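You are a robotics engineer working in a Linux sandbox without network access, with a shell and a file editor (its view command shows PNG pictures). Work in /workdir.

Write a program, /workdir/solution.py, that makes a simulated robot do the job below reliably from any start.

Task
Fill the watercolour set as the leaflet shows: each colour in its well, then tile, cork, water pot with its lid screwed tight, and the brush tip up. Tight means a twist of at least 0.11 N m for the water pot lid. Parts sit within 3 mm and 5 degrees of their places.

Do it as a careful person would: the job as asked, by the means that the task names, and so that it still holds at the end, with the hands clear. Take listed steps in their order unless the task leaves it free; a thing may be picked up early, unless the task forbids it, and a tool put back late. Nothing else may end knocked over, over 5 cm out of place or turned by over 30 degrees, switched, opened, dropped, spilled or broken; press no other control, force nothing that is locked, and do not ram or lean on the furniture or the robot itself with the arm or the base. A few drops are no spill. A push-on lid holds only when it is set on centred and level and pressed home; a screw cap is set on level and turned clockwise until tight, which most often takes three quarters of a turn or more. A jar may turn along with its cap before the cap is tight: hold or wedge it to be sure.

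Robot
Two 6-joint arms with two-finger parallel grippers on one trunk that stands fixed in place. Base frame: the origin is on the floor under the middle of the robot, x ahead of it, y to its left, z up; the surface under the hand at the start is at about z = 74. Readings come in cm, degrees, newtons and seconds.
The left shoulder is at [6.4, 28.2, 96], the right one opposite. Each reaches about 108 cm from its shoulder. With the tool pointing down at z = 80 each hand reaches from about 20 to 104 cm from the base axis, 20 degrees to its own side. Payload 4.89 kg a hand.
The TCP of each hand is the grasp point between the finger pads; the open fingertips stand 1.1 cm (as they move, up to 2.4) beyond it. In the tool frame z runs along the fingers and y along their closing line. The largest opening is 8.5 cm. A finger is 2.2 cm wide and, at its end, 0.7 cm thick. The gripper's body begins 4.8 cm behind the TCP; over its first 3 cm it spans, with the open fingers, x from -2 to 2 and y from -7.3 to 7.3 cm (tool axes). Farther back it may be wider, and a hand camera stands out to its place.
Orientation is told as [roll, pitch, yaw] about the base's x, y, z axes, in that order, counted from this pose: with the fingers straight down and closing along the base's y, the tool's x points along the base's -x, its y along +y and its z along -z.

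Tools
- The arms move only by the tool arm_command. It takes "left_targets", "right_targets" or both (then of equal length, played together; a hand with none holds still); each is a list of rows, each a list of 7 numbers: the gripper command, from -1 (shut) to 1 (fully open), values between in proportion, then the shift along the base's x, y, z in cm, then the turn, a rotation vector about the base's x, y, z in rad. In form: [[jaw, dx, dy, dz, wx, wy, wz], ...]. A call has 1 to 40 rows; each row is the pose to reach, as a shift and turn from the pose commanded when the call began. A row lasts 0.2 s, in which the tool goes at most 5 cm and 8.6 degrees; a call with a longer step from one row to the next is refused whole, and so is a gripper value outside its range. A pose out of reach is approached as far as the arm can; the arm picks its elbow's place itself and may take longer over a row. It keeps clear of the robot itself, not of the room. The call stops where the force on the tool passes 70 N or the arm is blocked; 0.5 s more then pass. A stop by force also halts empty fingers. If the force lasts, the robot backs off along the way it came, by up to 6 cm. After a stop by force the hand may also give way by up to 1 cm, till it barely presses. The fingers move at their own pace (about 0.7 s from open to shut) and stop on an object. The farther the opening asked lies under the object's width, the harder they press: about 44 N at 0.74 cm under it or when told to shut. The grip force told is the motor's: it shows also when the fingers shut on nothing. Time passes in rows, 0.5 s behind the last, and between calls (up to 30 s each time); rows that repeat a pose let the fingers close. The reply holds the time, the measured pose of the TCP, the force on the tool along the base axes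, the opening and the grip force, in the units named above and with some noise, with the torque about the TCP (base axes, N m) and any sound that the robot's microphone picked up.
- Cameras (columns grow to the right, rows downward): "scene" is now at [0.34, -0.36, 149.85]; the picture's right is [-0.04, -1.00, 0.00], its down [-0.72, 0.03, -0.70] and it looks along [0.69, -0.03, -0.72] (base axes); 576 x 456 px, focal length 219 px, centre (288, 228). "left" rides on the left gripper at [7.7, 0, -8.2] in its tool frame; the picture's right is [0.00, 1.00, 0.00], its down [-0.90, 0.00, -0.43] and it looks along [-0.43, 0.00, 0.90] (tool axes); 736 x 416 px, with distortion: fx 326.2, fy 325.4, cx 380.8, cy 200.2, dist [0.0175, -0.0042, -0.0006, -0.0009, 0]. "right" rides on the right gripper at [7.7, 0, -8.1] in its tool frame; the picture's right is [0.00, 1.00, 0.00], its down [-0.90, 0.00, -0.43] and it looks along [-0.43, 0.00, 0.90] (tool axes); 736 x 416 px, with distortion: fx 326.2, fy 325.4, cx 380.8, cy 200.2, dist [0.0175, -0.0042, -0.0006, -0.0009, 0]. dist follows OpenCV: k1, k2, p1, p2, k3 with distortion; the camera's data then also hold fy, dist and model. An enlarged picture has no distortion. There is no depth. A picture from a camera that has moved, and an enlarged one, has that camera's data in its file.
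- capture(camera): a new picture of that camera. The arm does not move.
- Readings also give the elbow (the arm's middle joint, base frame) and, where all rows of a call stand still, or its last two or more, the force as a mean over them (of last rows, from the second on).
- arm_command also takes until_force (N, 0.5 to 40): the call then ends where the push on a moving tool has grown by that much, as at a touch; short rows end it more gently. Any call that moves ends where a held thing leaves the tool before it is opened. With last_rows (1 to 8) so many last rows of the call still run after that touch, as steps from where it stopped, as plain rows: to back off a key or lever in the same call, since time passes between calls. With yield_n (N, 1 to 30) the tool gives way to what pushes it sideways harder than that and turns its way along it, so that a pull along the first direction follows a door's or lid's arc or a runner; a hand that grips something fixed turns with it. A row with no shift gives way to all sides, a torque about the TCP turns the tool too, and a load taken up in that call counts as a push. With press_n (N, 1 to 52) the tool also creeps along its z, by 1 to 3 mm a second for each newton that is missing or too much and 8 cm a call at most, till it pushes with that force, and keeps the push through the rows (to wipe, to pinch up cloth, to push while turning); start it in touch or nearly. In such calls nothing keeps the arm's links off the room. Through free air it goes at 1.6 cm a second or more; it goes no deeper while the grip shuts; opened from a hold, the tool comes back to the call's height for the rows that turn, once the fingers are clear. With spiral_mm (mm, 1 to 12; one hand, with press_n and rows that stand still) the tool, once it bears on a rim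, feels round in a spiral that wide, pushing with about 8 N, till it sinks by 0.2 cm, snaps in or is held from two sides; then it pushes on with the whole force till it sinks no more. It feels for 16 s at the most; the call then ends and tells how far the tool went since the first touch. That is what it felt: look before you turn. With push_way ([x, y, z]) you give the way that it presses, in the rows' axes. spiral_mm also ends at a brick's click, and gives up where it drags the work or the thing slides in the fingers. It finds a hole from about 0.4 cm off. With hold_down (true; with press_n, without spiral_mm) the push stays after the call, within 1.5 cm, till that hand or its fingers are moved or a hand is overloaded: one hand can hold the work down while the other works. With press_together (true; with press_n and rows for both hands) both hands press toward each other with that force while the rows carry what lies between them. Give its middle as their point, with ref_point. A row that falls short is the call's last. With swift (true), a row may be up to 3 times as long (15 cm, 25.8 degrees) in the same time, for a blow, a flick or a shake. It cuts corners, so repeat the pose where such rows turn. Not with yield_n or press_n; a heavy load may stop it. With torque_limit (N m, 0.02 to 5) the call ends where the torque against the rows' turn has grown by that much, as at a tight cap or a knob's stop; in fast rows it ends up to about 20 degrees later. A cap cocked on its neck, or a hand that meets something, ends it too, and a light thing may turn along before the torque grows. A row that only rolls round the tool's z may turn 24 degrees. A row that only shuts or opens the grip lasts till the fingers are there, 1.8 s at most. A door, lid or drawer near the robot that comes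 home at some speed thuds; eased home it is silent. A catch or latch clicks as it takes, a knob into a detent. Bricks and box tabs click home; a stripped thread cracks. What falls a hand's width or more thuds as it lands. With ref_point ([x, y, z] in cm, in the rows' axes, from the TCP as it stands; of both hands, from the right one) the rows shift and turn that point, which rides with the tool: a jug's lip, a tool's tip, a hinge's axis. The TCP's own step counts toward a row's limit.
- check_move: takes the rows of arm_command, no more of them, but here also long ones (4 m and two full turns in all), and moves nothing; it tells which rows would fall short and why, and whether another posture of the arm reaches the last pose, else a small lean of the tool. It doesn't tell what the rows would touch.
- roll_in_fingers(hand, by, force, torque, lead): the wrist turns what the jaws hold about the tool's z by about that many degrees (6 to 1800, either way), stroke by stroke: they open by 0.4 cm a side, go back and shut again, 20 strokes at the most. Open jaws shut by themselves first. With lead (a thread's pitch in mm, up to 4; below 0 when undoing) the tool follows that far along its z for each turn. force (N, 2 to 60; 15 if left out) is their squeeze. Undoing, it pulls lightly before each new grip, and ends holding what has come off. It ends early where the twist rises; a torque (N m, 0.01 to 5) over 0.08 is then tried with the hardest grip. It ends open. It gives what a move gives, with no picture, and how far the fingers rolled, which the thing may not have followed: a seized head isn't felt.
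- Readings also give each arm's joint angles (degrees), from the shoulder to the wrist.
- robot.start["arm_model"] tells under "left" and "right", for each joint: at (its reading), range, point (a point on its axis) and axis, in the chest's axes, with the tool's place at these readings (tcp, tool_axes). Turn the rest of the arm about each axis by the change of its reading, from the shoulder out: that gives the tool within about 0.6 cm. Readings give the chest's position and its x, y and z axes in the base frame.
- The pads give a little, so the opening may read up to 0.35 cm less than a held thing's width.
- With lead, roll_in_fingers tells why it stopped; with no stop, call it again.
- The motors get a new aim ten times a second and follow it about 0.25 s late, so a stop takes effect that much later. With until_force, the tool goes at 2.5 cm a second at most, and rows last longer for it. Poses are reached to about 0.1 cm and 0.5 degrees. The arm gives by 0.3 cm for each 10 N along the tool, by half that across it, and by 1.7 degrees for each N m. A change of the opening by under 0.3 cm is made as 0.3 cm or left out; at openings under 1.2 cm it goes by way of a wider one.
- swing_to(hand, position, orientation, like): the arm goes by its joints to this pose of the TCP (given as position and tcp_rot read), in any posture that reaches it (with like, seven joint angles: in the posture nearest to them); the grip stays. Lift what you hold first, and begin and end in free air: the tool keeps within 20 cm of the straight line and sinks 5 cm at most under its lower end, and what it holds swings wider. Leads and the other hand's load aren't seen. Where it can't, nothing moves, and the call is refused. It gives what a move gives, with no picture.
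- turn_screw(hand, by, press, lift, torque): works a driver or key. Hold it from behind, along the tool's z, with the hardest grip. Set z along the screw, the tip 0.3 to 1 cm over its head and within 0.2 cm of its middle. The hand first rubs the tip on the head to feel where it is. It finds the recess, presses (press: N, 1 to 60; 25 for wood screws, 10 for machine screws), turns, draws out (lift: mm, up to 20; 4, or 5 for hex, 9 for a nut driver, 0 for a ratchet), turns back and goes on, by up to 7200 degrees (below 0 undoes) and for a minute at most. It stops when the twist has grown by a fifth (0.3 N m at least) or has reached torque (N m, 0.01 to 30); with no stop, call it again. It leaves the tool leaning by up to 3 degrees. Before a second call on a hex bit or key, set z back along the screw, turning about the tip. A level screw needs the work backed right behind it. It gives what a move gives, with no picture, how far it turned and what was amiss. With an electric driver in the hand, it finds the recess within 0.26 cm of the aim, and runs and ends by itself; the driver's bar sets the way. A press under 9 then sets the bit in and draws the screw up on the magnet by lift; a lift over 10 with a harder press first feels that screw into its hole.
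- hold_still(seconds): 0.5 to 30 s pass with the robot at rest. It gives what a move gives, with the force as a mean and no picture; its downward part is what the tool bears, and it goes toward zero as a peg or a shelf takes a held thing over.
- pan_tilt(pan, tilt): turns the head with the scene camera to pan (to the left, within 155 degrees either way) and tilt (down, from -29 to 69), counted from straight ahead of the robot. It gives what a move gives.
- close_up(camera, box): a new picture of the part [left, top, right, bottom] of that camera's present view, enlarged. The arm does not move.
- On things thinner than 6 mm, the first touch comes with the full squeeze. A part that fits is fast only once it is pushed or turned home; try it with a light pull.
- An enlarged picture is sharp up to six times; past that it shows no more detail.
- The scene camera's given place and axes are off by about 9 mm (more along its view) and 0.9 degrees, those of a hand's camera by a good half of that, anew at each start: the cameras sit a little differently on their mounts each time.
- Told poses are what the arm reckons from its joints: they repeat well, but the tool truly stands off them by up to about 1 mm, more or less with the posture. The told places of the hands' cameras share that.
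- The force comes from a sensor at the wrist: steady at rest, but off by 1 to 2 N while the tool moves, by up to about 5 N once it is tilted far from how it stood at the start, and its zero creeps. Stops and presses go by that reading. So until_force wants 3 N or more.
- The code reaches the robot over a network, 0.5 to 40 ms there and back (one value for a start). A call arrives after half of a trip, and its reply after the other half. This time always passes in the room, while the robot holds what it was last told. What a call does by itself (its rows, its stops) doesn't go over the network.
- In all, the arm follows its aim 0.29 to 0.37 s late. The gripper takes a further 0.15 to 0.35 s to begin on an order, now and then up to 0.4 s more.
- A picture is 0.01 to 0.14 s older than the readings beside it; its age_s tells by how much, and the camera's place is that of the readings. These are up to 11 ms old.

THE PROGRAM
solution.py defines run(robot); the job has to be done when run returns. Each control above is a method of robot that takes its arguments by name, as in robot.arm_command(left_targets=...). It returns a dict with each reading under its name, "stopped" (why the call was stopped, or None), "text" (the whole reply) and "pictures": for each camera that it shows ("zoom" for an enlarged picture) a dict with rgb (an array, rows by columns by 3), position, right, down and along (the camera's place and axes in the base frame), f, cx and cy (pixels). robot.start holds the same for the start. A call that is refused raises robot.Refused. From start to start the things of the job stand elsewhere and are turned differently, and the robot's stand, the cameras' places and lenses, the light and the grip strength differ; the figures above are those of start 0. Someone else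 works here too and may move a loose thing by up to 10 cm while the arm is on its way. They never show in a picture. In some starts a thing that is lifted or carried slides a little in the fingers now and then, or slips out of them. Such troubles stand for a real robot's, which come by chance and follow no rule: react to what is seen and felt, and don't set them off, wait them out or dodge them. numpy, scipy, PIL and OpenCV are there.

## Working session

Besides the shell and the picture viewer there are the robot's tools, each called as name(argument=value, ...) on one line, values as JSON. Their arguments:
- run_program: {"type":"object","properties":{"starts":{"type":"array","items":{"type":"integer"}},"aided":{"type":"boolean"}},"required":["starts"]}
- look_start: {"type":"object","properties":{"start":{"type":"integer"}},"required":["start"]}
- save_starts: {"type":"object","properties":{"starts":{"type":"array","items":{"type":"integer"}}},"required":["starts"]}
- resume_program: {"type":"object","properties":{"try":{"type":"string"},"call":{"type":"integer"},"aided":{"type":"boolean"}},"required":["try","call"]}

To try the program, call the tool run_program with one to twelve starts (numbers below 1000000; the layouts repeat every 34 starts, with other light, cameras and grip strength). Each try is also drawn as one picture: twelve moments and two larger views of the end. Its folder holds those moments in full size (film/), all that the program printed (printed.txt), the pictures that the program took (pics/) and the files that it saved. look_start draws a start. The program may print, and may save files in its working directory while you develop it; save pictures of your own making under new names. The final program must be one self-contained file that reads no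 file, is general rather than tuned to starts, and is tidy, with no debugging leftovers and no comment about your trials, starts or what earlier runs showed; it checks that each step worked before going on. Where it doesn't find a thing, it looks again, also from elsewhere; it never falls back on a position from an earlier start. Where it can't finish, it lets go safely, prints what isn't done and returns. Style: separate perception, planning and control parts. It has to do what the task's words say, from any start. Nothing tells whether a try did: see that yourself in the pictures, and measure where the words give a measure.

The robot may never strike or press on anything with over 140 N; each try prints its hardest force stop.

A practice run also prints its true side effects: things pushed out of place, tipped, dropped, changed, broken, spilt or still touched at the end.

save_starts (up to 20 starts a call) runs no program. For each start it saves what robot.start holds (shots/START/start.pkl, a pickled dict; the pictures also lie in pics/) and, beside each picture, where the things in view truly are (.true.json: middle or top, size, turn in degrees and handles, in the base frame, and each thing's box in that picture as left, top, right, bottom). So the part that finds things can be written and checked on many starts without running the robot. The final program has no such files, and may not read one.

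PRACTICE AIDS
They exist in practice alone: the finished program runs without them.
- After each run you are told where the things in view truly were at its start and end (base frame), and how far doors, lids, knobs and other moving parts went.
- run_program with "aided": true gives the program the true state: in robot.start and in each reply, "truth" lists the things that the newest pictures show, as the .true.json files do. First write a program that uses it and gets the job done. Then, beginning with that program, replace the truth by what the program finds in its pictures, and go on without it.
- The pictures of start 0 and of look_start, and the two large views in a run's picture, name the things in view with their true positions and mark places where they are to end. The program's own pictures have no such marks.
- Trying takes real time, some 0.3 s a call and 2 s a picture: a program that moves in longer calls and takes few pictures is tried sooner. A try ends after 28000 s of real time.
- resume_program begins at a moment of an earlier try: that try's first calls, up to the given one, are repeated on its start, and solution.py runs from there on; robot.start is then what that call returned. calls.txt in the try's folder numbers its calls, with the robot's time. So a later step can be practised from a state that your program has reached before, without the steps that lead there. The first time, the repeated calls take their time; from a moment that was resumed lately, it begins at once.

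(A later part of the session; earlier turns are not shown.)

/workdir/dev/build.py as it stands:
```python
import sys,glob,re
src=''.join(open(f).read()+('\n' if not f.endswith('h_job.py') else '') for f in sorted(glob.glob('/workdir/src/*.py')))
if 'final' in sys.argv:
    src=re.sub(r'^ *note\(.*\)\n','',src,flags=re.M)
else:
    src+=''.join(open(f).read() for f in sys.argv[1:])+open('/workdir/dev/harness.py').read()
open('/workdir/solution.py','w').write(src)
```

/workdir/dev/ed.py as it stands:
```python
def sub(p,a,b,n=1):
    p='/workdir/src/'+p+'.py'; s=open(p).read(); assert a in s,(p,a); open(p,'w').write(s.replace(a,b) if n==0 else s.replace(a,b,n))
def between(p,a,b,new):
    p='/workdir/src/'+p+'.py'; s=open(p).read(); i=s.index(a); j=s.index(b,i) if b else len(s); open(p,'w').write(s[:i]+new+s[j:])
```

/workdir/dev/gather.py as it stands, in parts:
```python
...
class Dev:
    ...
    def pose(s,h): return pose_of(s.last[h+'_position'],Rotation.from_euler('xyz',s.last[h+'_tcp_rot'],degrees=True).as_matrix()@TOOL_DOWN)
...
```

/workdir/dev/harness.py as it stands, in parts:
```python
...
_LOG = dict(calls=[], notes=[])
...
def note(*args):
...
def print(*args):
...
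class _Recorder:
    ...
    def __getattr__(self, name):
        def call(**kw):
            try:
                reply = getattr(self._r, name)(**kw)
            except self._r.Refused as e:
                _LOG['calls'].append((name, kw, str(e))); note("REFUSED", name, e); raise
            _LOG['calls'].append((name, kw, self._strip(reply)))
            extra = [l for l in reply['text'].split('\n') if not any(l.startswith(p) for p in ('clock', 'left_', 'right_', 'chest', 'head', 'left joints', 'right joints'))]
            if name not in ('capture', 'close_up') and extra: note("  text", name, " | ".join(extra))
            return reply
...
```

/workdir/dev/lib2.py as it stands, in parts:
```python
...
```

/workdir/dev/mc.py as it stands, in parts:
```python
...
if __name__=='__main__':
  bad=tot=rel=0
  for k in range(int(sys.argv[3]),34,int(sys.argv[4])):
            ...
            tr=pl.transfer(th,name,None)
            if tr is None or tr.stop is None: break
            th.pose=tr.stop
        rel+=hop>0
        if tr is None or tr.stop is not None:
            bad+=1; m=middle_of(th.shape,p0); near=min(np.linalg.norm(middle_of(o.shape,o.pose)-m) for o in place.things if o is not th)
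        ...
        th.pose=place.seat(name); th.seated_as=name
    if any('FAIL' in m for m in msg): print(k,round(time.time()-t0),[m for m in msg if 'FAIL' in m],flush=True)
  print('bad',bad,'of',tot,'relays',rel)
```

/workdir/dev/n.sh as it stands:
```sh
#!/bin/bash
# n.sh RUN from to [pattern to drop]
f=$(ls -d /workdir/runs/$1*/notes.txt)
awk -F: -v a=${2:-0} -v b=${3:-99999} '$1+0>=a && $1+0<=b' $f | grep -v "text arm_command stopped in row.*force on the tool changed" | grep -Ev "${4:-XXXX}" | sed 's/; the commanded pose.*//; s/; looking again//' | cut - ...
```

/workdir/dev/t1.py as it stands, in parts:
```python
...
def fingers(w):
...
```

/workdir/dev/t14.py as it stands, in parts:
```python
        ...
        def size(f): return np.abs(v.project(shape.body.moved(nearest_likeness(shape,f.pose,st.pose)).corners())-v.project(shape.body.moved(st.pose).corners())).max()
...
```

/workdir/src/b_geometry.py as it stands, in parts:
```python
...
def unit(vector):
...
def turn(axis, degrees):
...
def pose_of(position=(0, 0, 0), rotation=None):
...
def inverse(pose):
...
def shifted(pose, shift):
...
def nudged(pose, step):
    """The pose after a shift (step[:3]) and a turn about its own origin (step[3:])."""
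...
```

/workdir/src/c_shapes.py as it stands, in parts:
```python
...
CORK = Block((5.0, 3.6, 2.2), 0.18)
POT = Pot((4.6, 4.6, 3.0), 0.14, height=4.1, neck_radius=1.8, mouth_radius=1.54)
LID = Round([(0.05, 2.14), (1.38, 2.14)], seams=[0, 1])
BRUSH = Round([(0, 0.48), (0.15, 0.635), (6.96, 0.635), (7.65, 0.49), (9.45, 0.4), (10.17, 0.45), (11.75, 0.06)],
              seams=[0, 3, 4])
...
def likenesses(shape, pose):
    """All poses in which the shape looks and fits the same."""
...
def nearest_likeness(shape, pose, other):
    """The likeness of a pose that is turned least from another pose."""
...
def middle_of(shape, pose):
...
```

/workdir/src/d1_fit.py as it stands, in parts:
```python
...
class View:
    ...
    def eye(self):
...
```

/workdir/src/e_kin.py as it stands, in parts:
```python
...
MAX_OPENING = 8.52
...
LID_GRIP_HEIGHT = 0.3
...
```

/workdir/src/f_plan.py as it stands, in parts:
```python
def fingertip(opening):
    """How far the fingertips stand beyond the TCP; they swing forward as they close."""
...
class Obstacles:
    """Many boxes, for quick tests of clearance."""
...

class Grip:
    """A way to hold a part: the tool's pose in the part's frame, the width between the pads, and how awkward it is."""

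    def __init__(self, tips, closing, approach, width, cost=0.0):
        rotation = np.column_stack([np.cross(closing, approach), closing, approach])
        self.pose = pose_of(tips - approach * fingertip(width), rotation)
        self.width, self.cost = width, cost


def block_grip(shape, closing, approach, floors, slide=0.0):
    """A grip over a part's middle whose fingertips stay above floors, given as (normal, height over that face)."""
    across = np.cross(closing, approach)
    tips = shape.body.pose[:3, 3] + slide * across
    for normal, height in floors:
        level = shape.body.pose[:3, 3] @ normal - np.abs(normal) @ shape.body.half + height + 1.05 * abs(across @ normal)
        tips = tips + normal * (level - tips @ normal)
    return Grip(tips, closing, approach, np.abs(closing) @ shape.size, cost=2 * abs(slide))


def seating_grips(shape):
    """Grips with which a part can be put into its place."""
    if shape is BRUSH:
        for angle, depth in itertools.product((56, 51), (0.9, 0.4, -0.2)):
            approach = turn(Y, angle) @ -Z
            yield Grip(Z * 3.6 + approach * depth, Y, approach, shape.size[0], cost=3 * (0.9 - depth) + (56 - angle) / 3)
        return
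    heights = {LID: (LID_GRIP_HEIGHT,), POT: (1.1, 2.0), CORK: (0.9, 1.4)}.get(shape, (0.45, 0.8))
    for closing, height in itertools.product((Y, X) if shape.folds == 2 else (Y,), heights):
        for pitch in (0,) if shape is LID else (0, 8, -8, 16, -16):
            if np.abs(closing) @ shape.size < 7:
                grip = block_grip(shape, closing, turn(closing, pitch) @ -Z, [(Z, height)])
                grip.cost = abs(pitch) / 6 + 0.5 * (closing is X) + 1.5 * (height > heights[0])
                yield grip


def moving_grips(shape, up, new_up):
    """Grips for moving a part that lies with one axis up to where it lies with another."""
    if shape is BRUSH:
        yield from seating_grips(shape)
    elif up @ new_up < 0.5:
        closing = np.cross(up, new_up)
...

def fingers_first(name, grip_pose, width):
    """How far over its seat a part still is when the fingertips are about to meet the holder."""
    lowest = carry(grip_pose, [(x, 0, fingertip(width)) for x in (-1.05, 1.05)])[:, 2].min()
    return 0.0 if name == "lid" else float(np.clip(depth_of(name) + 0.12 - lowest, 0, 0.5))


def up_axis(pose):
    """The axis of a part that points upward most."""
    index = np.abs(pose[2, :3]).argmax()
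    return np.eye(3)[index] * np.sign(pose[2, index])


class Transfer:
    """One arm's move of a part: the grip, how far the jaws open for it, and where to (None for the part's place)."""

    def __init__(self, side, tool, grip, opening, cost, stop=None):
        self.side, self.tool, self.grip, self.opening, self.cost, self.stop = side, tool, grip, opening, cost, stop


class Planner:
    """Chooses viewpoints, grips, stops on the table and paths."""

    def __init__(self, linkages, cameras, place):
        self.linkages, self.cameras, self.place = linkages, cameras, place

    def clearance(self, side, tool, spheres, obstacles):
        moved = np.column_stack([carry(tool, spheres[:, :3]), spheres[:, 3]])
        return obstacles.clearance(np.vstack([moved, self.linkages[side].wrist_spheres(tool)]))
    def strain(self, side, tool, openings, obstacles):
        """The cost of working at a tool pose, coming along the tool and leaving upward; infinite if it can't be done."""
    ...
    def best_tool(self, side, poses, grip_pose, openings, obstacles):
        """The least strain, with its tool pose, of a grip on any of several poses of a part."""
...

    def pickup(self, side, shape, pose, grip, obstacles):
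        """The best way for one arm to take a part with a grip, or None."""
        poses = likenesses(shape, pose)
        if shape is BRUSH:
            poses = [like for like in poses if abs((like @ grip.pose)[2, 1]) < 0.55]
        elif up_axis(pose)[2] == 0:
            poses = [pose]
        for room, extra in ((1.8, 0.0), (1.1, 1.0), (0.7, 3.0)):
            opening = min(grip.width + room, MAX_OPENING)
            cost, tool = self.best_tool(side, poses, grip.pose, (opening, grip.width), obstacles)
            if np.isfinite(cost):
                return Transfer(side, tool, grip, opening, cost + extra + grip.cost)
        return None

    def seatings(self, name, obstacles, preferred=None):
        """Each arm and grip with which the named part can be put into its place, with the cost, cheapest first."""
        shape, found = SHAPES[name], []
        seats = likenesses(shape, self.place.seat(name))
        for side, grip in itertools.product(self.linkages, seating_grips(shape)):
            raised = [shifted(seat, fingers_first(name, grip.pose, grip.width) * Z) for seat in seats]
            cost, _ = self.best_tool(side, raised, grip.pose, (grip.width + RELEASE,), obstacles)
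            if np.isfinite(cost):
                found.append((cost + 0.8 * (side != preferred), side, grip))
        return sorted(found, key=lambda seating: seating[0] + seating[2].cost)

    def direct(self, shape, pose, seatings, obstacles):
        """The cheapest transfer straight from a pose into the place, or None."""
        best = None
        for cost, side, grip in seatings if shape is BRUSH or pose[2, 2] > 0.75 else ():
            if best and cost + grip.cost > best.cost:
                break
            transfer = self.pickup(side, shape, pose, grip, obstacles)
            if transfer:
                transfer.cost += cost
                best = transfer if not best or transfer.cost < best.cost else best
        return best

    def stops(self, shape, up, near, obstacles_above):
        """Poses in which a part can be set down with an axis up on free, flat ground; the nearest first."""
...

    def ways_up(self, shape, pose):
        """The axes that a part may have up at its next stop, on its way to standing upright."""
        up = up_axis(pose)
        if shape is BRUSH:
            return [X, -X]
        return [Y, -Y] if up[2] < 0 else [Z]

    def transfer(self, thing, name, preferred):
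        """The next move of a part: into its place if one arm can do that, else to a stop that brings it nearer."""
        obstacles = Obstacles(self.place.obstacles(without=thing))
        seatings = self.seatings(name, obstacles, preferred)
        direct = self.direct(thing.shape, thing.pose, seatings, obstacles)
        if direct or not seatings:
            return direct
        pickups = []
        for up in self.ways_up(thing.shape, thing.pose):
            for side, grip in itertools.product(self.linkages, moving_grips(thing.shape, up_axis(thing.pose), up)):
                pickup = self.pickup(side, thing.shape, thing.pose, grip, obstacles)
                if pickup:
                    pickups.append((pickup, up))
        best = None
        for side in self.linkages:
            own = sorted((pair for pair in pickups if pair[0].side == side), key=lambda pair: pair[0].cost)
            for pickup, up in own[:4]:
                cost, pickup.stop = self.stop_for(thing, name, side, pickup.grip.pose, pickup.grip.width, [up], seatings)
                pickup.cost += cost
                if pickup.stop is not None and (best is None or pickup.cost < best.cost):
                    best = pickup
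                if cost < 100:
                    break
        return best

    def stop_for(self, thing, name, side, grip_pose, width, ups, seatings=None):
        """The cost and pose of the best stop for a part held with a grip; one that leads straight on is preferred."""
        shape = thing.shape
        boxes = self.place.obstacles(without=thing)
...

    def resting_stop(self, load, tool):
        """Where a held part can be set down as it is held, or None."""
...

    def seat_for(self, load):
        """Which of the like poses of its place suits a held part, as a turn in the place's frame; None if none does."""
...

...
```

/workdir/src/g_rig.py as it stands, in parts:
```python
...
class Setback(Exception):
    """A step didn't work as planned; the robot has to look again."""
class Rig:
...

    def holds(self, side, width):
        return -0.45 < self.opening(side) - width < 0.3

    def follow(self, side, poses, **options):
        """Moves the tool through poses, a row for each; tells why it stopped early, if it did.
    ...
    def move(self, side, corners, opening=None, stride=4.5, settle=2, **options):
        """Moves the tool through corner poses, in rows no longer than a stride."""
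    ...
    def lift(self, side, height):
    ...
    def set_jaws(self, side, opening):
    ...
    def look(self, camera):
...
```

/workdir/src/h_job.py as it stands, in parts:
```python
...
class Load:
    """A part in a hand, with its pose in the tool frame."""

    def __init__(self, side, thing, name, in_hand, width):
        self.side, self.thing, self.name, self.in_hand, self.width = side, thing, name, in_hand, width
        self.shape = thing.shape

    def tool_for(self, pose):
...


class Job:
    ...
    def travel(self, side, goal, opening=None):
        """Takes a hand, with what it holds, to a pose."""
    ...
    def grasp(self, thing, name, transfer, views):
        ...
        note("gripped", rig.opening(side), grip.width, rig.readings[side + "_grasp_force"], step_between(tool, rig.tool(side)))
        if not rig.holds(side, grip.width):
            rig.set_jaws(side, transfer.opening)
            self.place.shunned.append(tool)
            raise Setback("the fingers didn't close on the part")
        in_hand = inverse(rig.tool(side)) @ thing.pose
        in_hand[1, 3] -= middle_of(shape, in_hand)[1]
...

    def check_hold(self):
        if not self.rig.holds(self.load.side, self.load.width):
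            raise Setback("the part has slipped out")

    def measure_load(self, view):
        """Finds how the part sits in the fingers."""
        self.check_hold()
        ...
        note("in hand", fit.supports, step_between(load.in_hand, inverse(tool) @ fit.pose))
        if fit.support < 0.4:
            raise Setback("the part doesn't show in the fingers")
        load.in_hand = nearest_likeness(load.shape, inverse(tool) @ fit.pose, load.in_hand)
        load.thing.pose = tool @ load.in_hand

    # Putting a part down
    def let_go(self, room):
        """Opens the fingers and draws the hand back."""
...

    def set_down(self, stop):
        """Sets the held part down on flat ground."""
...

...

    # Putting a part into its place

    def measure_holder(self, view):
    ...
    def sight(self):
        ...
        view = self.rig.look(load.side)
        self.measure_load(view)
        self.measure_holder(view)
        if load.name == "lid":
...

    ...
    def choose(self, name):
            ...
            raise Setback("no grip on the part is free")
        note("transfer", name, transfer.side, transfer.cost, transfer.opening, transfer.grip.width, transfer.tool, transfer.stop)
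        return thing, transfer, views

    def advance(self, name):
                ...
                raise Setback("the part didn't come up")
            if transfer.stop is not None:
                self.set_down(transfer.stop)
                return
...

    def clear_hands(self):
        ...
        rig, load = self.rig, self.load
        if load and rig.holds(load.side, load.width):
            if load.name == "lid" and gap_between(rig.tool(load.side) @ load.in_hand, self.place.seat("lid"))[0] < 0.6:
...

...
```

```bash
cd /workdir && cat > /tmp/e6.py <<'EOF'
exec(open('/workdir/dev/ed.py').read())
between('f_plan','class Grip:','def fingers_first(','''class Grip:
    """A way to hold a part: the tool's pose in the part's frame, the width between the pads, and how awkward it is.

    A skewed grip closes askew to the part's sides, so it has to span more, and turns the part as it closes.
    """

    def __init__(self, tips, closing, approach, width, cost=0.0, skew=np.zeros(3)):
        rotation = np.column_stack([np.cross(closing, approach), closing, approach])
        self.pose = pose_of(tips - approach * fingertip(width), rotation)
        self.width, self.cost, self.skew = width, cost, skew
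        angle = np.linalg.norm(skew)
        self.span = width / np.cos(angle) + 3.2 * np.tan(angle)


def block_grip(shape, closing, approach, floors, slide=0.0, skew=np.zeros(3)):
    """A grip over a part's middle whose fingertips stay above floors, given as (normal, height over that face)."""
    width, twist = np.abs(closing) @ shape.size, Rotation.from_rotvec(skew)
    closing, approach = twist.apply([closing, approach])
    across = np.cross(closing, approach)
    tips = shape.body.pose[:3, 3] + slide * across
    for normal, height in floors:
        level = shape.body.pose[:3, 3] @ normal - np.abs(normal) @ shape.body.half + height + 1.05 * abs(across @ normal)
        tips = tips + normal * (level - tips @ normal)
    return Grip(tips, closing, approach, width, 2 * abs(slide) + 10 * np.linalg.norm(skew), skew)


def seating_grips(shape):
    """Grips with which a part can be put into its place."""
    if shape is BRUSH:
        for angle, depth in itertools.product((56, 51), (0.9, 0.4, -0.2)):
            approach = turn(Y, angle) @ -Z
            yield Grip(Z * 3.6 + approach * depth, Y, approach, shape.size[0], 3 * (0.9 - depth) + (56 - angle) / 3)
        return
    heights = {LID: (LID_GRIP_HEIGHT,), POT: (1.1, 2.0), CORK: (0.9, 1.4)}.get(shape, (0.45, 0.8))
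    for closing, height in itertools.product((Y, X) if shape.folds == 2 else (Y,), heights):
        for pitch in (0,) if shape is LID else (0, 8, -8, 16, -16):
            if np.abs(closing) @ shape.size < 7:
                grip = block_grip(shape, closing, turn(closing, pitch) @ -Z, [(Z, height)])
                grip.cost = abs(pitch) / 6 + 0.5 * (closing is X) + 1.5 * (height > heights[0])
                yield grip


def moving_grips(shape, up, new_up, skews):
    """Grips for moving a part that lies with one axis up to where it lies with another."""
    skews = [np.radians(skew) * up for skew in skews]
    if up @ new_up < 0.5:
        closing = np.cross(up, new_up)
        for angle, skew in itertools.product((45, 38, 52), skews) if np.abs(closing) @ shape.size < 7 else ():
            yield block_grip(shape, closing, turn(closing, angle) @ -up, [(up, 0.25), (new_up, 0.25)], skew=skew)
        return
    height = 0.12 if shape is BRUSH else max(0.4, np.abs(up) @ shape.size - (2.0 if shape is POT else 0.9))
    closings = [axis for axis in (X, Y, Z) if abs(axis @ up) < 0.5 and axis @ shape.size < 7]
    slides = (1.3, 2.8) if shape is BRUSH else (0, 0.7, -0.7)
    closings = closings[:1] if shape.folds > 2 and abs(up[2]) > 0.5 else closings
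    for closing, sign, pitch, slide, skew in itertools.product(closings, (1, -1), range(-55, 56, 11), slides, skews):
        floor = up, height * np.cos(np.radians(pitch)) ** 2
        yield block_grip(shape, sign * closing, turn(closing, pitch) @ -up, [floor], slide * sign, skew)


''')
between('f_plan','def up_axis(','class Planner:','''def up_axis(pose):
    """The axis of a part that points upward most."""
    index = np.abs(pose[2, :3]).argmax()
    return np.eye(3)[index] * np.sign(pose[2, index])


def x_side_up(pose):
    """The pose of a lying round part, rolled so that its x axis points upward."""
    across = unit(np.cross(pose[:3, 2], Z))
    return pose_of(pose[:3, 3], np.column_stack([np.cross(across, pose[:3, 2]), across, pose[:3, 2]]))


class Transfer:
    """One arm's move of a part: its grip, the jaws' opening, and the axis to be up at a stop (None: to its place)."""

    def __init__(self, side, tool, grip, opening, cost):
        self.side, self.tool, self.grip, self.opening, self.cost = side, tool, grip, opening, cost
        self.up = None


''')
between('f_plan','    def pickup(','    def seatings(','''    def pickup(self, side, poses, grip, obstacles):
        """The best way for one arm to take a part, in any of its like poses, with a grip; or None."""
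        for room, extra in ((1.8, 0.0), (1.1, 1.0), (0.7, 3.0)):
            opening = min(grip.span + room, MAX_OPENING)
            cost, tool = self.best_tool(side, poses, grip.pose, (opening, grip.width), obstacles)
            if np.isfinite(cost):
                return Transfer(side, tool, grip, opening, cost + extra + grip.cost)
        return None

''')
sub('f_plan','transfer = self.pickup(side, shape, pose, grip, obstacles)','transfer = self.pickup(side, handled_as(shape, pose), grip, obstacles)')
sub('f_plan','class Transfer:','''def handled_as(shape, pose):
    """The like poses of a part that its grips can be laid on."""
    if up_axis(pose)[2] != 0:
        return likenesses(shape, pose)
    if isinstance(shape, Round):
        return [x_side_up(pose) @ pose_of(rotation=turn(Z, roll)) for roll in (0, -15, 15, -30, 30)]
    return [pose]


class Transfer:''')
between('f_plan','    def ways_up(','    def stop_for(','''    def transfer(self, thing, name, preferred):
        """The next move of a part: into its place if one arm can do that, else to a stop that brings it nearer."""
        obstacles = Obstacles(self.place.obstacles(without=thing))
        seatings = self.seatings(name, obstacles, preferred)
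        best = self.direct(thing.shape, thing.pose, seatings, obstacles)
        if best or not seatings:
            return best
        poses = handled_as(thing.shape, thing.pose)
        up = up_axis(poses[0])
        onward = [up] if thing.shape is BRUSH else [Y, -Y] if up[2] < 0 else [Z]
        for new_ups, skews in ((onward, (0,)), ([up], (0,)), ([up], (15, -15, 30, -30))):
            for side, new_up in itertools.product(self.linkages, new_ups):
                pickups = [self.pickup(side, poses, grip, obstacles) for grip in moving_grips(thing.shape, up, new_up, skews)]
                for pickup in sorted(filter(None, pickups), key=lambda pickup: pickup.cost)[:4]:
                    cost, _ = self.stop_for(thing, name, side, pickup.grip.pose, pickup.grip.span, [new_up], seatings)
                    pickup.cost, pickup.up = pickup.cost + cost, new_up
                    if np.isfinite(cost) and (best is None or pickup.cost < best.cost):
                        best = pickup
                    if cost < 100:
                        break
            if best:
                return best
        return None

''')
between('f_plan','    def resting_stop(','    def seat_for(','''    def resting_stop(self, load, ups):
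        """Where a held part can be set down, as it is held, with one of some axes up; or None."""
        return self.stop_for(load.thing, load.name, load.side, inverse(load.in_hand), load.width, ups)[1]

''')
sub('h_job','''        if not rig.holds(side, grip.width):
            rig.set_jaws(side, transfer.opening)''','''        width = float(np.clip(rig.opening(side), grip.width, grip.span))
        if not rig.holds(side, width):
            rig.set_jaws(side, transfer.opening)''')
between('h_job','        in_hand = inverse(rig.tool(side)) @ thing.pose','    def check_hold(','''        turned = grip.skew * (grip.span - width) / max(grip.span - grip.width, 1e-6)
        middle = pose_of(shape.body.pose[:3, 3])
        in_hand = inverse(rig.tool(side)) @ thing.pose @ nudged(middle, np.r_[0, 0, 0, turned]) @ inverse(middle)
        in_hand[1, 3] -= middle_of(shape, in_hand)[1]
        self.load = Load(side, thing, name, in_hand, width)
        rig.held_width[side] = width

''')
sub('h_job','''        if not self.rig.holds(self.load.side, self.load.width):
            raise Setback("the part has slipped out")''','''        if not self.holding():
            raise Setback("the part has slipped out")''')
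sub('h_job','''    def check_hold(self):''','''    def holding(self):
        load = self.load
        return load is not None and load.narrowest - 0.45 < self.rig.opening(load.side) < load.width + 0.3

    def check_hold(self):''')
sub('h_job','''        if not rig.holds(side, width):''','''        if not -0.45 < rig.opening(side) - width < 0.3:''')
sub('h_job','self.load = Load(side, thing, name, in_hand, width)','self.load = Load(side, thing, name, in_hand, width, grip.width)')
sub('h_job','''    """A part in a hand, with its pose in the tool frame."""

    def __init__(self, side, thing, name, in_hand, width):
        self.side, self.thing, self.name, self.in_hand, self.width = side, thing, name, in_hand, width
        self.shape = thing.shape
''','''    """A part in a hand: its pose in the tool frame, and its width between the pads, now and once it lies square."""

    def __init__(self, side, thing, name, in_hand, width, narrowest):
        self.side, self.thing, self.name, self.shape = side, thing, name, thing.shape
        self.in_hand, self.width, self.narrowest = in_hand, width, narrowest
''')
sub('g_rig','''    def holds(self, side, width):
        return -0.45 < self.opening(side) - width < 0.3

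''','')
sub('h_job','''"""Finds how the part sits in the fingers."""''','''"""Finds how the part sits in the fingers; tells whether the picture shows that."""''')
sub('h_job','''        if fit.support < 0.4:
            raise Setback("the part doesn't show in the fingers")
        load.in_hand = nearest_likeness(load.shape, inverse(tool) @ fit.pose, load.in_hand)
        load.thing.pose = tool @ load.in_hand
''','''        if fit.support > 0.45:
            load.in_hand = nearest_likeness(load.shape, inverse(tool) @ fit.pose, load.in_hand)
        load.thing.pose = tool @ load.in_hand
        return fit.support > 0.45
''')
sub('h_job','''        self.measure_load(view)
        self.measure_holder(view)''','''        if not self.measure_load(view):
            raise Setback("the part doesn't show in the fingers")
        self.measure_holder(view)''')
between('h_job','    def set_down(self','    # Putting a part into its place','''    def set_down(self, ups):
        """Sets the held part down on free, flat ground, with one of some axes up."""
        rig, load = self.rig, self.load
        stop = self.planner.resting_stop(load, ups)
        if stop is None:
            raise Setback("there is no room to set the part down")
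        note("stop", stop)
        self.travel(load.side, load.tool_for(shifted(stop, 1.5 * Z)))
        self.measure_load(rig.look(load.side))
        rig.move(load.side, [load.tool_for(shifted(stop, -0.3 * Z))], stride=0.15, settle=1, until_force=4.0)
        self.let_go(1.2)

    def put_aside(self):
        """Sets the held part down on free ground, or failing that on whatever is under it."""
        rig, load = self.rig, self.load
        up = up_axis(rig.tool(load.side) @ load.in_hand)
        try:
            rig.lift(load.side, 1.5)
            self.set_down([X] if load.shape is BRUSH else [Z] if up[2] > 0 else [Z, up])
        except Setback as setback:
            print(f"{load.name}: {setback}")
        if self.holding():
            rig.move(load.side, [shifted(rig.aims[load.side], -15 * Z)], stride=0.4, until_force=4.0)
            self.let_go(1.2)

''')
sub('h_job','''            if transfer.stop is not None:
                self.set_down(transfer.stop)''','''            if transfer.up is not None:
                self.set_down([transfer.up])''')
sub('h_job','transfer.tool, transfer.stop)','transfer.tool, transfer.up, transfer.grip.skew)')
sub('h_job','        if load and rig.holds(load.side, load.width):','        if self.holding():')
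s=open('/workdir/dev/mc.py').read()
s=s.replace("""            if tr is None or tr.stop is None: break
            th.pose=tr.stop""","""            if tr is None or tr.up is None: break
            sk+=bool(tr.grip.skew.any()); th.pose=pl.stop_for(th,name,tr.side,tr.grip.pose,tr.grip.width,[tr.up])[1]""").replace("tr.stop is not None","tr.up is not None").replace("bad=tot=rel=0","bad=tot=rel=sk=0").replace("'relays',rel","'relays',rel,'skewed',sk")
open('/workdir/dev/mc.py','w').write(s)
EOF
python3 /tmp/e6.py; grep -n "holds(" src/*.py; cd dev; time (python3 mc.py 0 0 0 1 > /tmp/a.txt 2>&1 & python3 mc.py 0 10 0 1; wait; cat /tmp/a.txt)
```

```text
1 299 ['FAIL brush hop3 brush(96.29,-22.58,75.54 h-148 t90) hold7.2 leaf3.9 near10.4']
Still running in the background as job /tmp/bash_jobs.1000/a85dd1b35109 (pid 2861).
```

```bash
kill -- -$(cat /tmp/bash_jobs.1000/a85dd1b35109/pid); cd /workdir && cat > /tmp/e7.py <<'EOF'
exec(open('/workdir/dev/ed.py').read())
between('f_plan','''        for up in ups:
            good = 0''','    def resting_stop(','''        for up in ups:
            costs = ((self.strain(side, stop @ grip_pose, (width + 1.2,), obstacles), stop)
                     for stop in self.stops(shape, up, near, standing))
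            good = 0
            for cost, stop in itertools.islice((pair for pair in costs if np.isfinite(pair[0])), 100):
                onward = self.direct(shape, stop, seatings, obstacles)
                options.append((cost + (onward.cost if onward else 100) + np.linalg.norm(stop[:3, 3] - near) / 15, stop))
                good += bool(onward) or (up[2] == 0 and shape is not BRUSH)
                if good >= 12:
                    break
        return min(options, key=lambda option: option[0], default=(np.inf, None))

''')
EOF
python3 /tmp/e7.py; cd dev; sed -i "s/if any('FAIL' in m for m in msg): print/if any('FAIL' in m for m in msg) or time.time()-t0>25: print/" mc.py; time (timeout 500 python3 mc.py 0 0 0 1 > /tmp/a.txt 2>&1 & timeout 500 python3 mc.py 0 10 0 1; wait; cat /tmp/a.txt)
```

```text
8 6 ['FAIL brush hop0 brush(85.02,-11.64,75.54 h-179 t90) hold0.9 leaf9.9 near4.5']
14 3 ['FAIL tile hop0 tile(95.69,8.78,74.80 h-60 t0) hold20.1 leaf4.8 near14.5']
bad 2 of 578 relays 42 skewed 10
bad 0 of 578 relays 29 skewed 2
real	2m11.790s
user	3m30.425s
sys	0m0.147s
```

```bash
cd /workdir && python3 - <<'EOF'
s=open('dev/harness.py').read()
s=s.replace("        def call(**kw):\n            try:","        def call(**kw):\n            if len(_LOG['calls']) > globals().get('MAX_CALLS', 750): raise RuntimeError('dev abort')\n            try:")
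open('dev/harness.py','w').write(s)
EOF
python3 dev/build.py
```

```text
(no output)
```

run_program(starts=[59,54])

```text
start 59: the program ran to its end; ended at 781 s after 435 calls; force stops 0; side effects: none; picture: runs/011_start59/film.png
truly, at the start (base frame, cm): pan holder middle [79.6, -22.0, 76.0], turned -90.0 degrees; yellow paint pan middle [55.7, -35.4, 74.8], turned 54.0 degrees; orange paint pan middle [97.0, 15.7, 75.7], turned 176.0 degrees; red paint pan middle [93.9, -50.1, 75.7], turned -72.0 degrees; pink paint pan middle [59.1, -6.7, 74.8], turned -36.0 degrees; purple paint pan middle [52.9, -53.3, 74.8], turned -45.0 degrees; blue paint pan middle [77.1, 15.9, 75.7], turned -122.0 degrees; teal paint pan middle [85.6, 0.0, 75.7], turned 63.0 degrees; green paint pan middle [72.2, -41.5, 75.7], turned -83.0 degrees; brown paint pan middle [90.0, 15.4, 75.7], turned 164.0 degrees; beige paint pan middle [79.7, -60.3, 75.7], turned 21.0 degrees; grey paint pan middle [80.6, -42.0, 75.7], turned -91.0 degrees; black paint pan middle [66.9, 4.9, 75.4], turned -92.0 degrees; mixing tile middle [99.7, 8.0, 75.4], turned -87.0 degrees; cork dabbing block middle [94.2, -7.2, 76.0], turned 149.0 degrees; square water pot middle [85.3, -53.3, 76.9], turned -69.0 degrees
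truly, at the end (base frame, cm): pan holder middle [79.7, -22.0, 76.0], turned -90.0 degrees; yellow paint pan middle [86.1, -11.0, 77.2], turned 90.0 degrees; orange paint pan middle [86.0, -15.3, 77.2], turned 90.0 degrees; red paint pan middle [86.1, -19.8, 77.2], turned -90.0 degrees; pink paint pan middle [86.1, -24.1, 77.2], turned -90.0 degrees; purple paint pan middle [86.1, -28.5, 77.2], turned -90.0 degrees; blue paint pan middle [86.1, -32.9, 77.2], turned -90.0 degrees; teal paint pan middle [80.5, -10.9, 77.2], turned 90.0 degrees; green paint pan middle [80.5, -15.4, 77.2], turned -90.0 degrees; brown paint pan middle [80.4, -19.7, 77.2], turned 90.0 degrees; beige paint pan middle [80.4, -24.2, 77.2], turned 90.0 degrees; grey paint pan middle [80.5, -28.6, 77.2], turned -89.0 degrees; black paint pan middle [80.4, -33.0, 77.2], turned -90.0 degrees; mixing tile middle [74.1, -13.7, 77.2], turned -90.0 degrees; cork dabbing block middle [74.0, -22.1, 77.5], turned 90.0 degrees; square water pot middle [74.1, -28.6, 78.4], turned -91.0 degrees
tile: the part isn't where it was seen; looking again
tile: the holder isn't where it was; looking again
lid: the hand didn't arrive (stopped in row 14 (right hand): the held thing left the tool; the commanded pose is now the measured one); looking again
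The set is filled.
real 501 cpu 40

start 54: the program ran to its end; ended at 692 s after 376 calls; force stops 0; side effects: none; picture: runs/011_start54/film.png
truly, at the start (base frame, cm): pan holder middle [79.7, -18.8, 76.0], turned 91.0 degrees; yellow paint pan middle [65.8, -25.0, 75.3], turned 43.0 degrees; orange paint pan middle [90.8, 29.1, 75.2], turned -94.0 degrees; red paint pan middle [80.9, -53.1, 75.3], turned -178.0 degrees; pink paint pan middle [54.0, -7.9, 74.8], turned 157.0 degrees; purple paint pan middle [73.3, -37.0, 75.7], turned 67.0 degrees; blue paint pan middle [71.7, 19.4, 75.7], turned 152.0 degrees; teal paint pan middle [80.2, 9.2, 75.7], turned 121.0 degrees; green paint pan middle [62.5, -32.5, 74.8], turned 175.0 degrees; brown paint pan middle [81.1, 18.2, 75.7], turned 74.0 degrees; beige paint pan middle [67.6, -54.4, 74.8], turned 94.0 degrees; grey paint pan middle [93.7, -22.4, 75.7], turned -72.0 degrees; black paint pan middle [56.1, 18.5, 74.8], turned -137.0 degrees; mixing tile middle [98.0, 16.7, 75.7], turned -141.0 degrees; cork dabbing block middle [93.2, 1.5, 76.0], turned -16.0 degrees; square water pot middle [89.1, -38.1, 76.9], turned 14.0 degrees
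truly, at the end (base frame, cm): pan holder middle [79.4, -18.7, 76.0], turned 92.0 degrees; yellow paint pan middle [73.3, -29.9, 77.2], turned 92.0 degrees; orange paint pan middle [73.2, -25.6, 77.2], turned 92.0 degrees; red paint pan middle [73.1, -21.1, 77.2], turned -88.0 degrees; pink paint pan middle [72.9, -16.7, 77.2], turned 92.0 degrees; purple paint pan middle [72.8, -12.3, 77.2], turned 92.0 degrees; blue paint pan middle [72.7, -7.9, 77.2], turned 92.0 degrees; teal paint pan middle [78.9, -29.7, 77.2], turned 92.0 degrees; green paint pan middle [78.8, -25.3, 77.2], turned 92.0 degrees; brown paint pan middle [78.7, -21.0, 77.2], turned 92.0 degrees; beige paint pan middle [78.6, -16.6, 77.2], turned 92.0 degrees; grey paint pan middle [78.5, -12.2, 77.2], turned -88.0 degrees; black paint pan middle [78.3, -7.7, 77.2], turned -88.0 degrees; mixing tile middle [85.3, -26.8, 77.2], turned 92.0 degrees; cork dabbing block middle [85.0, -18.4, 77.5], turned -88.0 degrees; square water pot middle [84.8, -12.0, 78.4], turned 0.0 degrees
yellow: the part isn't where it was measured; looking again
The set is filled.
real 452 cpu 33
```

```bash
cd /workdir && W=190 dev/n.sh 011_start59 0 999 'text arm|colours|gripped|last look|holder \[0.9|in hand \[0.[7-9]..\] \[-?0\.. -?0\.. -?0\.' | awk -F: '$1+0<60 || $1+0>265' | cut -c1-330
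```

```text
6: find_set 0.93 0.86
35: calibration [0.93 0.94 0.95 0.99 0.96 0.95 0.98 0.94 0.91 0.92 0.93]
35: holder [79.56 -21.95 77.12] 0.11 board [83.05 -21.95 74.92] 0.12
35: seen [[brown pan(89.66,15.44,75.86 h-106 t7) 0.91 2.68] [yellow pan(55.59,-35.44,74.77 h-36 t1) 0.90 1.07] [grey pan(66.90,4.91,75.33 h178 t22) 0.90 2.39] [red pan(93.94,-50.08,75.62 h-1
35: dropped [[tile(95.45,7.77,76.57 h-177 t21) 0.64] [pan(93.75,15.62,76.23 h-87 t16) 0.64] [pan(82.53,-32.20,78.41 h171 t21) 0.59] [pan(86.62,15.78,76.43 h-85 t25) 0.58]]
40: inspect pan(93.94,-50.08,75.62 h-162 t6) [0.96 0.99] pan(93.86,-49.98,75.69 h-162 t0)
40: transfer red right 2.13 4.40 2.60 <93.9,-50.0,77.8 h-162 z[0.0, -0.0, -1.0]> None [0.00 0.00 0.00]
47: in hand [0.83] [0.3 0.4 -0.0mm -0.1 -0.2 0.0d]
48: down [0.30 -0.10 1.10] [-0.0 -0.2 1.6mm 0.0 -0.2 -0.1d]
51: seated red 0.90 0.92 [0.3 -0.4 0.1mm 0.0 0.0 0.3d] [0.0 -0.4 0.7mm -0.1 0.1 0.3d]
56: inspect pan(96.67,15.75,75.86 h-93 t5) [0.89 0.98] pan(97.02,15.64,75.68 h86 t1)
56: transfer orange left 10.41 5.10 4.00 <96.1,15.7,77.9 h176 z[0.38, -0.03, -0.92]> [0.00 0.00 1.00] [0.00 0.00 0.00]
271: inspect tile(81.09,6.05,75.91 h90 t0) [0.68 0.50] tile(81.34,5.97,75.78 h86 t1)
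271: PRINT tile: the part isn't where it was seen
280: seen [[tile tile(81.39,6.02,75.99 h-94 t1) 0.99 0.00]]
280: dropped []
284: inspect tile(81.39,6.02,75.99 h-94 t1) [0.95 0.75] tile(81.70,5.92,75.81 h86 t1)
284: transfer tile left 2.93 6.80 5.00 <81.7,6.0,77.6 h176 z[0.01, -0.02, -1.0]> None [0.00 0.00 0.00]
291: in hand [0.93] [0.3 0.2 -0.2mm -0.3 0.2 -0.1d]
291: holder [0.49] [1.2 0.8 -0.0mm -0.0 -0.0 -0.1d]
291: PRINT tile: the holder isn't where it was
292: stop <57.0,-14.0,74.0 h45 z[0.0, 0.0, 1.0]>
294: in hand [0.83] [0.1 -0.0 -0.0mm -0.2 0.1 -0.0d]
306: seen []
306: dropped [[cork(81.78,-19.10,79.41 h177 t92) 0.71]]
310: inspect tile(57.02,-14.00,74.99 h45 t0) [0.95 0.96] tile(57.04,-13.96,74.95 h45 t1)
310: transfer tile left 2.70 6.80 5.00 <57.0,-14.0,76.7 h135 z[0.01, 0.0, -1.0]> None [0.00 0.00 0.00]
317: in hand [0.95] [0.0 0.1 2.4mm 0.1 -0.3 -0.1d]
317: holder [0.67] [1.4 -0.2 0.5mm -0.1 0.1 0.0d]
319: in hand [0.93] [-0.0 0.0 0.0mm 0.0 -0.0 -0.0d]
319: holder [0.77] [-0.3 -1.2 -0.5mm -0.0 -0.0 -0.1d]
320: down [-1.00 0.10 0.80] [-0.3 -0.4 1.4mm -0.1 0.1 -0.0d]
323: holder [0.84] [0.0 -0.3 0.1mm 0.0 -0.0 0.0d]
323: seated tile 0.96 0.94 [0.3 0.4 0.5mm -0.3 0.0 -0.1d] [0.3 0.7 1.1mm -0.1 0.1 -0.1d]
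328: inspect cork(94.11,-7.12,76.08 h-121 t0) [0.97 0.86] cork(94.13,-7.10,76.05 h59 t1)
328: transfer cork right 7.21 5.40 3.60 <93.8,-7.6,78.4 h-121 z[0.15, 0.23, -0.96]> None [0.00 0.00 0.00]
335: in hand [0.96] [0.4 0.5 0.1mm -0.2 0.1 -0.1d]
335: holder [0.77] [-1.1 1.9 -0.0mm 0.1 -0.0 0.1d]
336: down [-0.20 0.10 0.70] [0.6 0.1 -0.4mm 0.3 -0.1 0.2d]
339: holder [0.83] [0.2 -0.0 0.0mm 0.1 -0.0 0.0d]
339: seated cork 0.97 0.97 [0.0 0.4 -0.1mm 0.0 0.0 0.1d] [0.3 0.6 -0.4mm 0.3 -0.0 0.2d]
343: inspect pot(85.00,-53.09,76.69 h21 t1) [0.90 0.91] pot(85.26,-53.18,76.43 h21 t0)
343: transfer pot right 0.93 6.40 4.60 <85.3,-53.2,78.2 h-159 z[0.0, 0.0, -1.0]> None [0.00 0.00 0.00]
350: in hand [0.84] [0.3 0.4 0.1mm 0.2 0.1 -0.2d]
351: down [-0.30 -0.40 1.00] [0.5 -0.0 0.2mm 0.3 0.1 -0.3d]
354: seated pot 0.91 0.91 [0.2 -0.0 0.3mm 0.0 0.1 -0.2d] [-0.2 0.1 0.5mm 0.2 0.4 -0.2d]
358: inspect lid(93.67,-60.92,75.65 h-25 t0) [0.87 0.96] lid(93.70,-60.89,75.54 h127 t1)
358: transfer lid right 2.06 6.08 4.28 <93.7,-60.9,77.4 h157 z[-0.02, 0.0, -1.0]> None [0.00 0.00 0.00]
364: PRINT lid: the hand didn't arrive (stopped in row 14 (right hand): the held thing left the tool
374: seen [[lid lid(82.99,-44.58,75.61 h-22 t0) 0.96 0.00]]
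374: dropped []
378: inspect lid(82.99,-44.58,75.61 h-22 t0) [0.95 0.91] lid(82.96,-44.48,75.66 h-170 t2)
378: transfer lid right 0.65 6.08 4.28 <83.0,-44.5,77.5 h175 z[-0.03, 0.0, -1.0]> None [0.00 0.00 0.00]
385: in hand [0.81] [-0.2 0.1 -0.1mm -0.4 -0.1 -0.0d]
385: holder [0.87] [0.5 -0.3 -0.1mm 0.0 -0.0 0.0d]
385: pot [0.83] [0.2 -0.2 0.0mm -0.0 -0.0 -0.1d]
386: down [-0.70 -0.40 1.30] [0.2 -0.5 4.6mm 0.1 -0.0 0.3d]
387: stroke <73.9,-28.5,82.4 h-160 z[0.0, -0.01, -1.0]> [-0.30 -0.40 3.40] 0.01
388: stroke <74.1,-28.4,82.3 h85 z[-0.01, 0.0, -1.0]> [-1.10 -1.00 4.80] 0.00
389: stroke <74.2,-28.4,82.2 h42 z[-0.01, 0.01, -1.0]> [-0.70 -0.90 3.00] 0.01
393: stroke <74.1,-28.5,82.2 h-30 z[-0.0, -0.0, -1.0]> [-0.50 -0.50 -0.30] 0.00
394: stroke <74.1,-28.5,82.1 h-145 z[-0.0, -0.0, -1.0]> [-4.30 0.40 5.00] 0.03
395: stroke <74.1,-28.6,82.0 h100 z[-0.0, 0.0, -1.0]> [-0.40 2.00 5.10] 0.03
397: twist 0.11 [-3.60 -0.40 14.70] <74.1,-28.6,82.0 h77 z[-0.0, 0.0, -1.0]>
398: twist 0.10 [-3.30 -0.60 11.00] <74.1,-28.6,82.0 h77 z[-0.0, 0.0, -1.0]>
399: twist 0.11 [-3.00 0.00 10.90] <74.1,-28.6,82.0 h76 z[-0.0, 0.01, -1.0]>
400: twist 0.10 [-3.20 -0.40 11.30] <74.1,-28.6,82.0 h75 z[-0.0, 0.01, -1.0]>
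401: twist 0.15 [-3.50 -0.40 11.00] <74.1,-28.6,82.0 h74 z[-0.0, 0.01, -1.0]>
402: twist 0.15 [-3.30 -0.50 11.00] <74.1,-28.6,82.0 h72 z[-0.0, 0.01, -1.0]>
403: twist 0.15 [-3.50 -0.10 10.90] <74.1,-28.6,82.0 h72 z[-0.0, 0.01, -1.0]>
404: twist 0.17 [-2.70 1.70 12.70] <74.1,-28.6,82.0 h70 z[-0.0, 0.01, -1.0]>
405: twist 0.17 [-2.80 1.60 13.00] <74.1,-28.6,82.0 h70 z[-0.0, 0.01, -1.0]>
406: twist 0.18 [-2.70 1.90 12.80] <74.1,-28.6,82.0 h69 z[-0.0, 0.01, -1.0]>
407: twist 0.18 [-2.20 1.60 10.60] <74.1,-28.6,82.0 h68 z[0.0, 0.01, -1.0]>
408: twist 0.20 [-3.80 -0.60 13.00] <74.1,-28.6,82.0 h67 z[0.0, 0.01, -1.0]>
409: held twist 0.20
412: holder [0.76] [0.5 0.5 0.0mm -0.0 0.0 -0.1d]
412: seated lid 0.77 0.87 [-0.6 0.1 -0.1mm 0.0 -0.0 0.0d] [-0.7 -0.1 -0.3mm 1.0 -0.4 0.0d]
416: inspect brush(95.58,-22.89,75.94 h0 t90) [0.84 0.78] brush(94.84,-22.72,76.53 h0 t91)
416: transfer brush right 10.71 3.07 1.27 <94.8,-21.3,77.8 h-90 z[-0.0, 0.57, -0.82]> None [0.00 0.00 0.00]
423: in hand [0.80] [0.1 0.2 0.2mm 0.2 -0.1 0.2d]
423: holder [0.63] [-0.1 -0.6 0.2mm 0.0 0.0 0.1d]
424: down [-2.20 0.00 0.60] [0.1 -0.1 -0.5mm 0.1 -0.3 -0.1d]
427: seated brush 0.84 0.89 [-0.9 0.5 -0.0mm -0.1 -0.1 0.0d] [-1.2 0.9 -1.6mm -0.4 -0.2 0.0d]
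435: seen []
435: dropped []
435: PRINT The set is filled.
```

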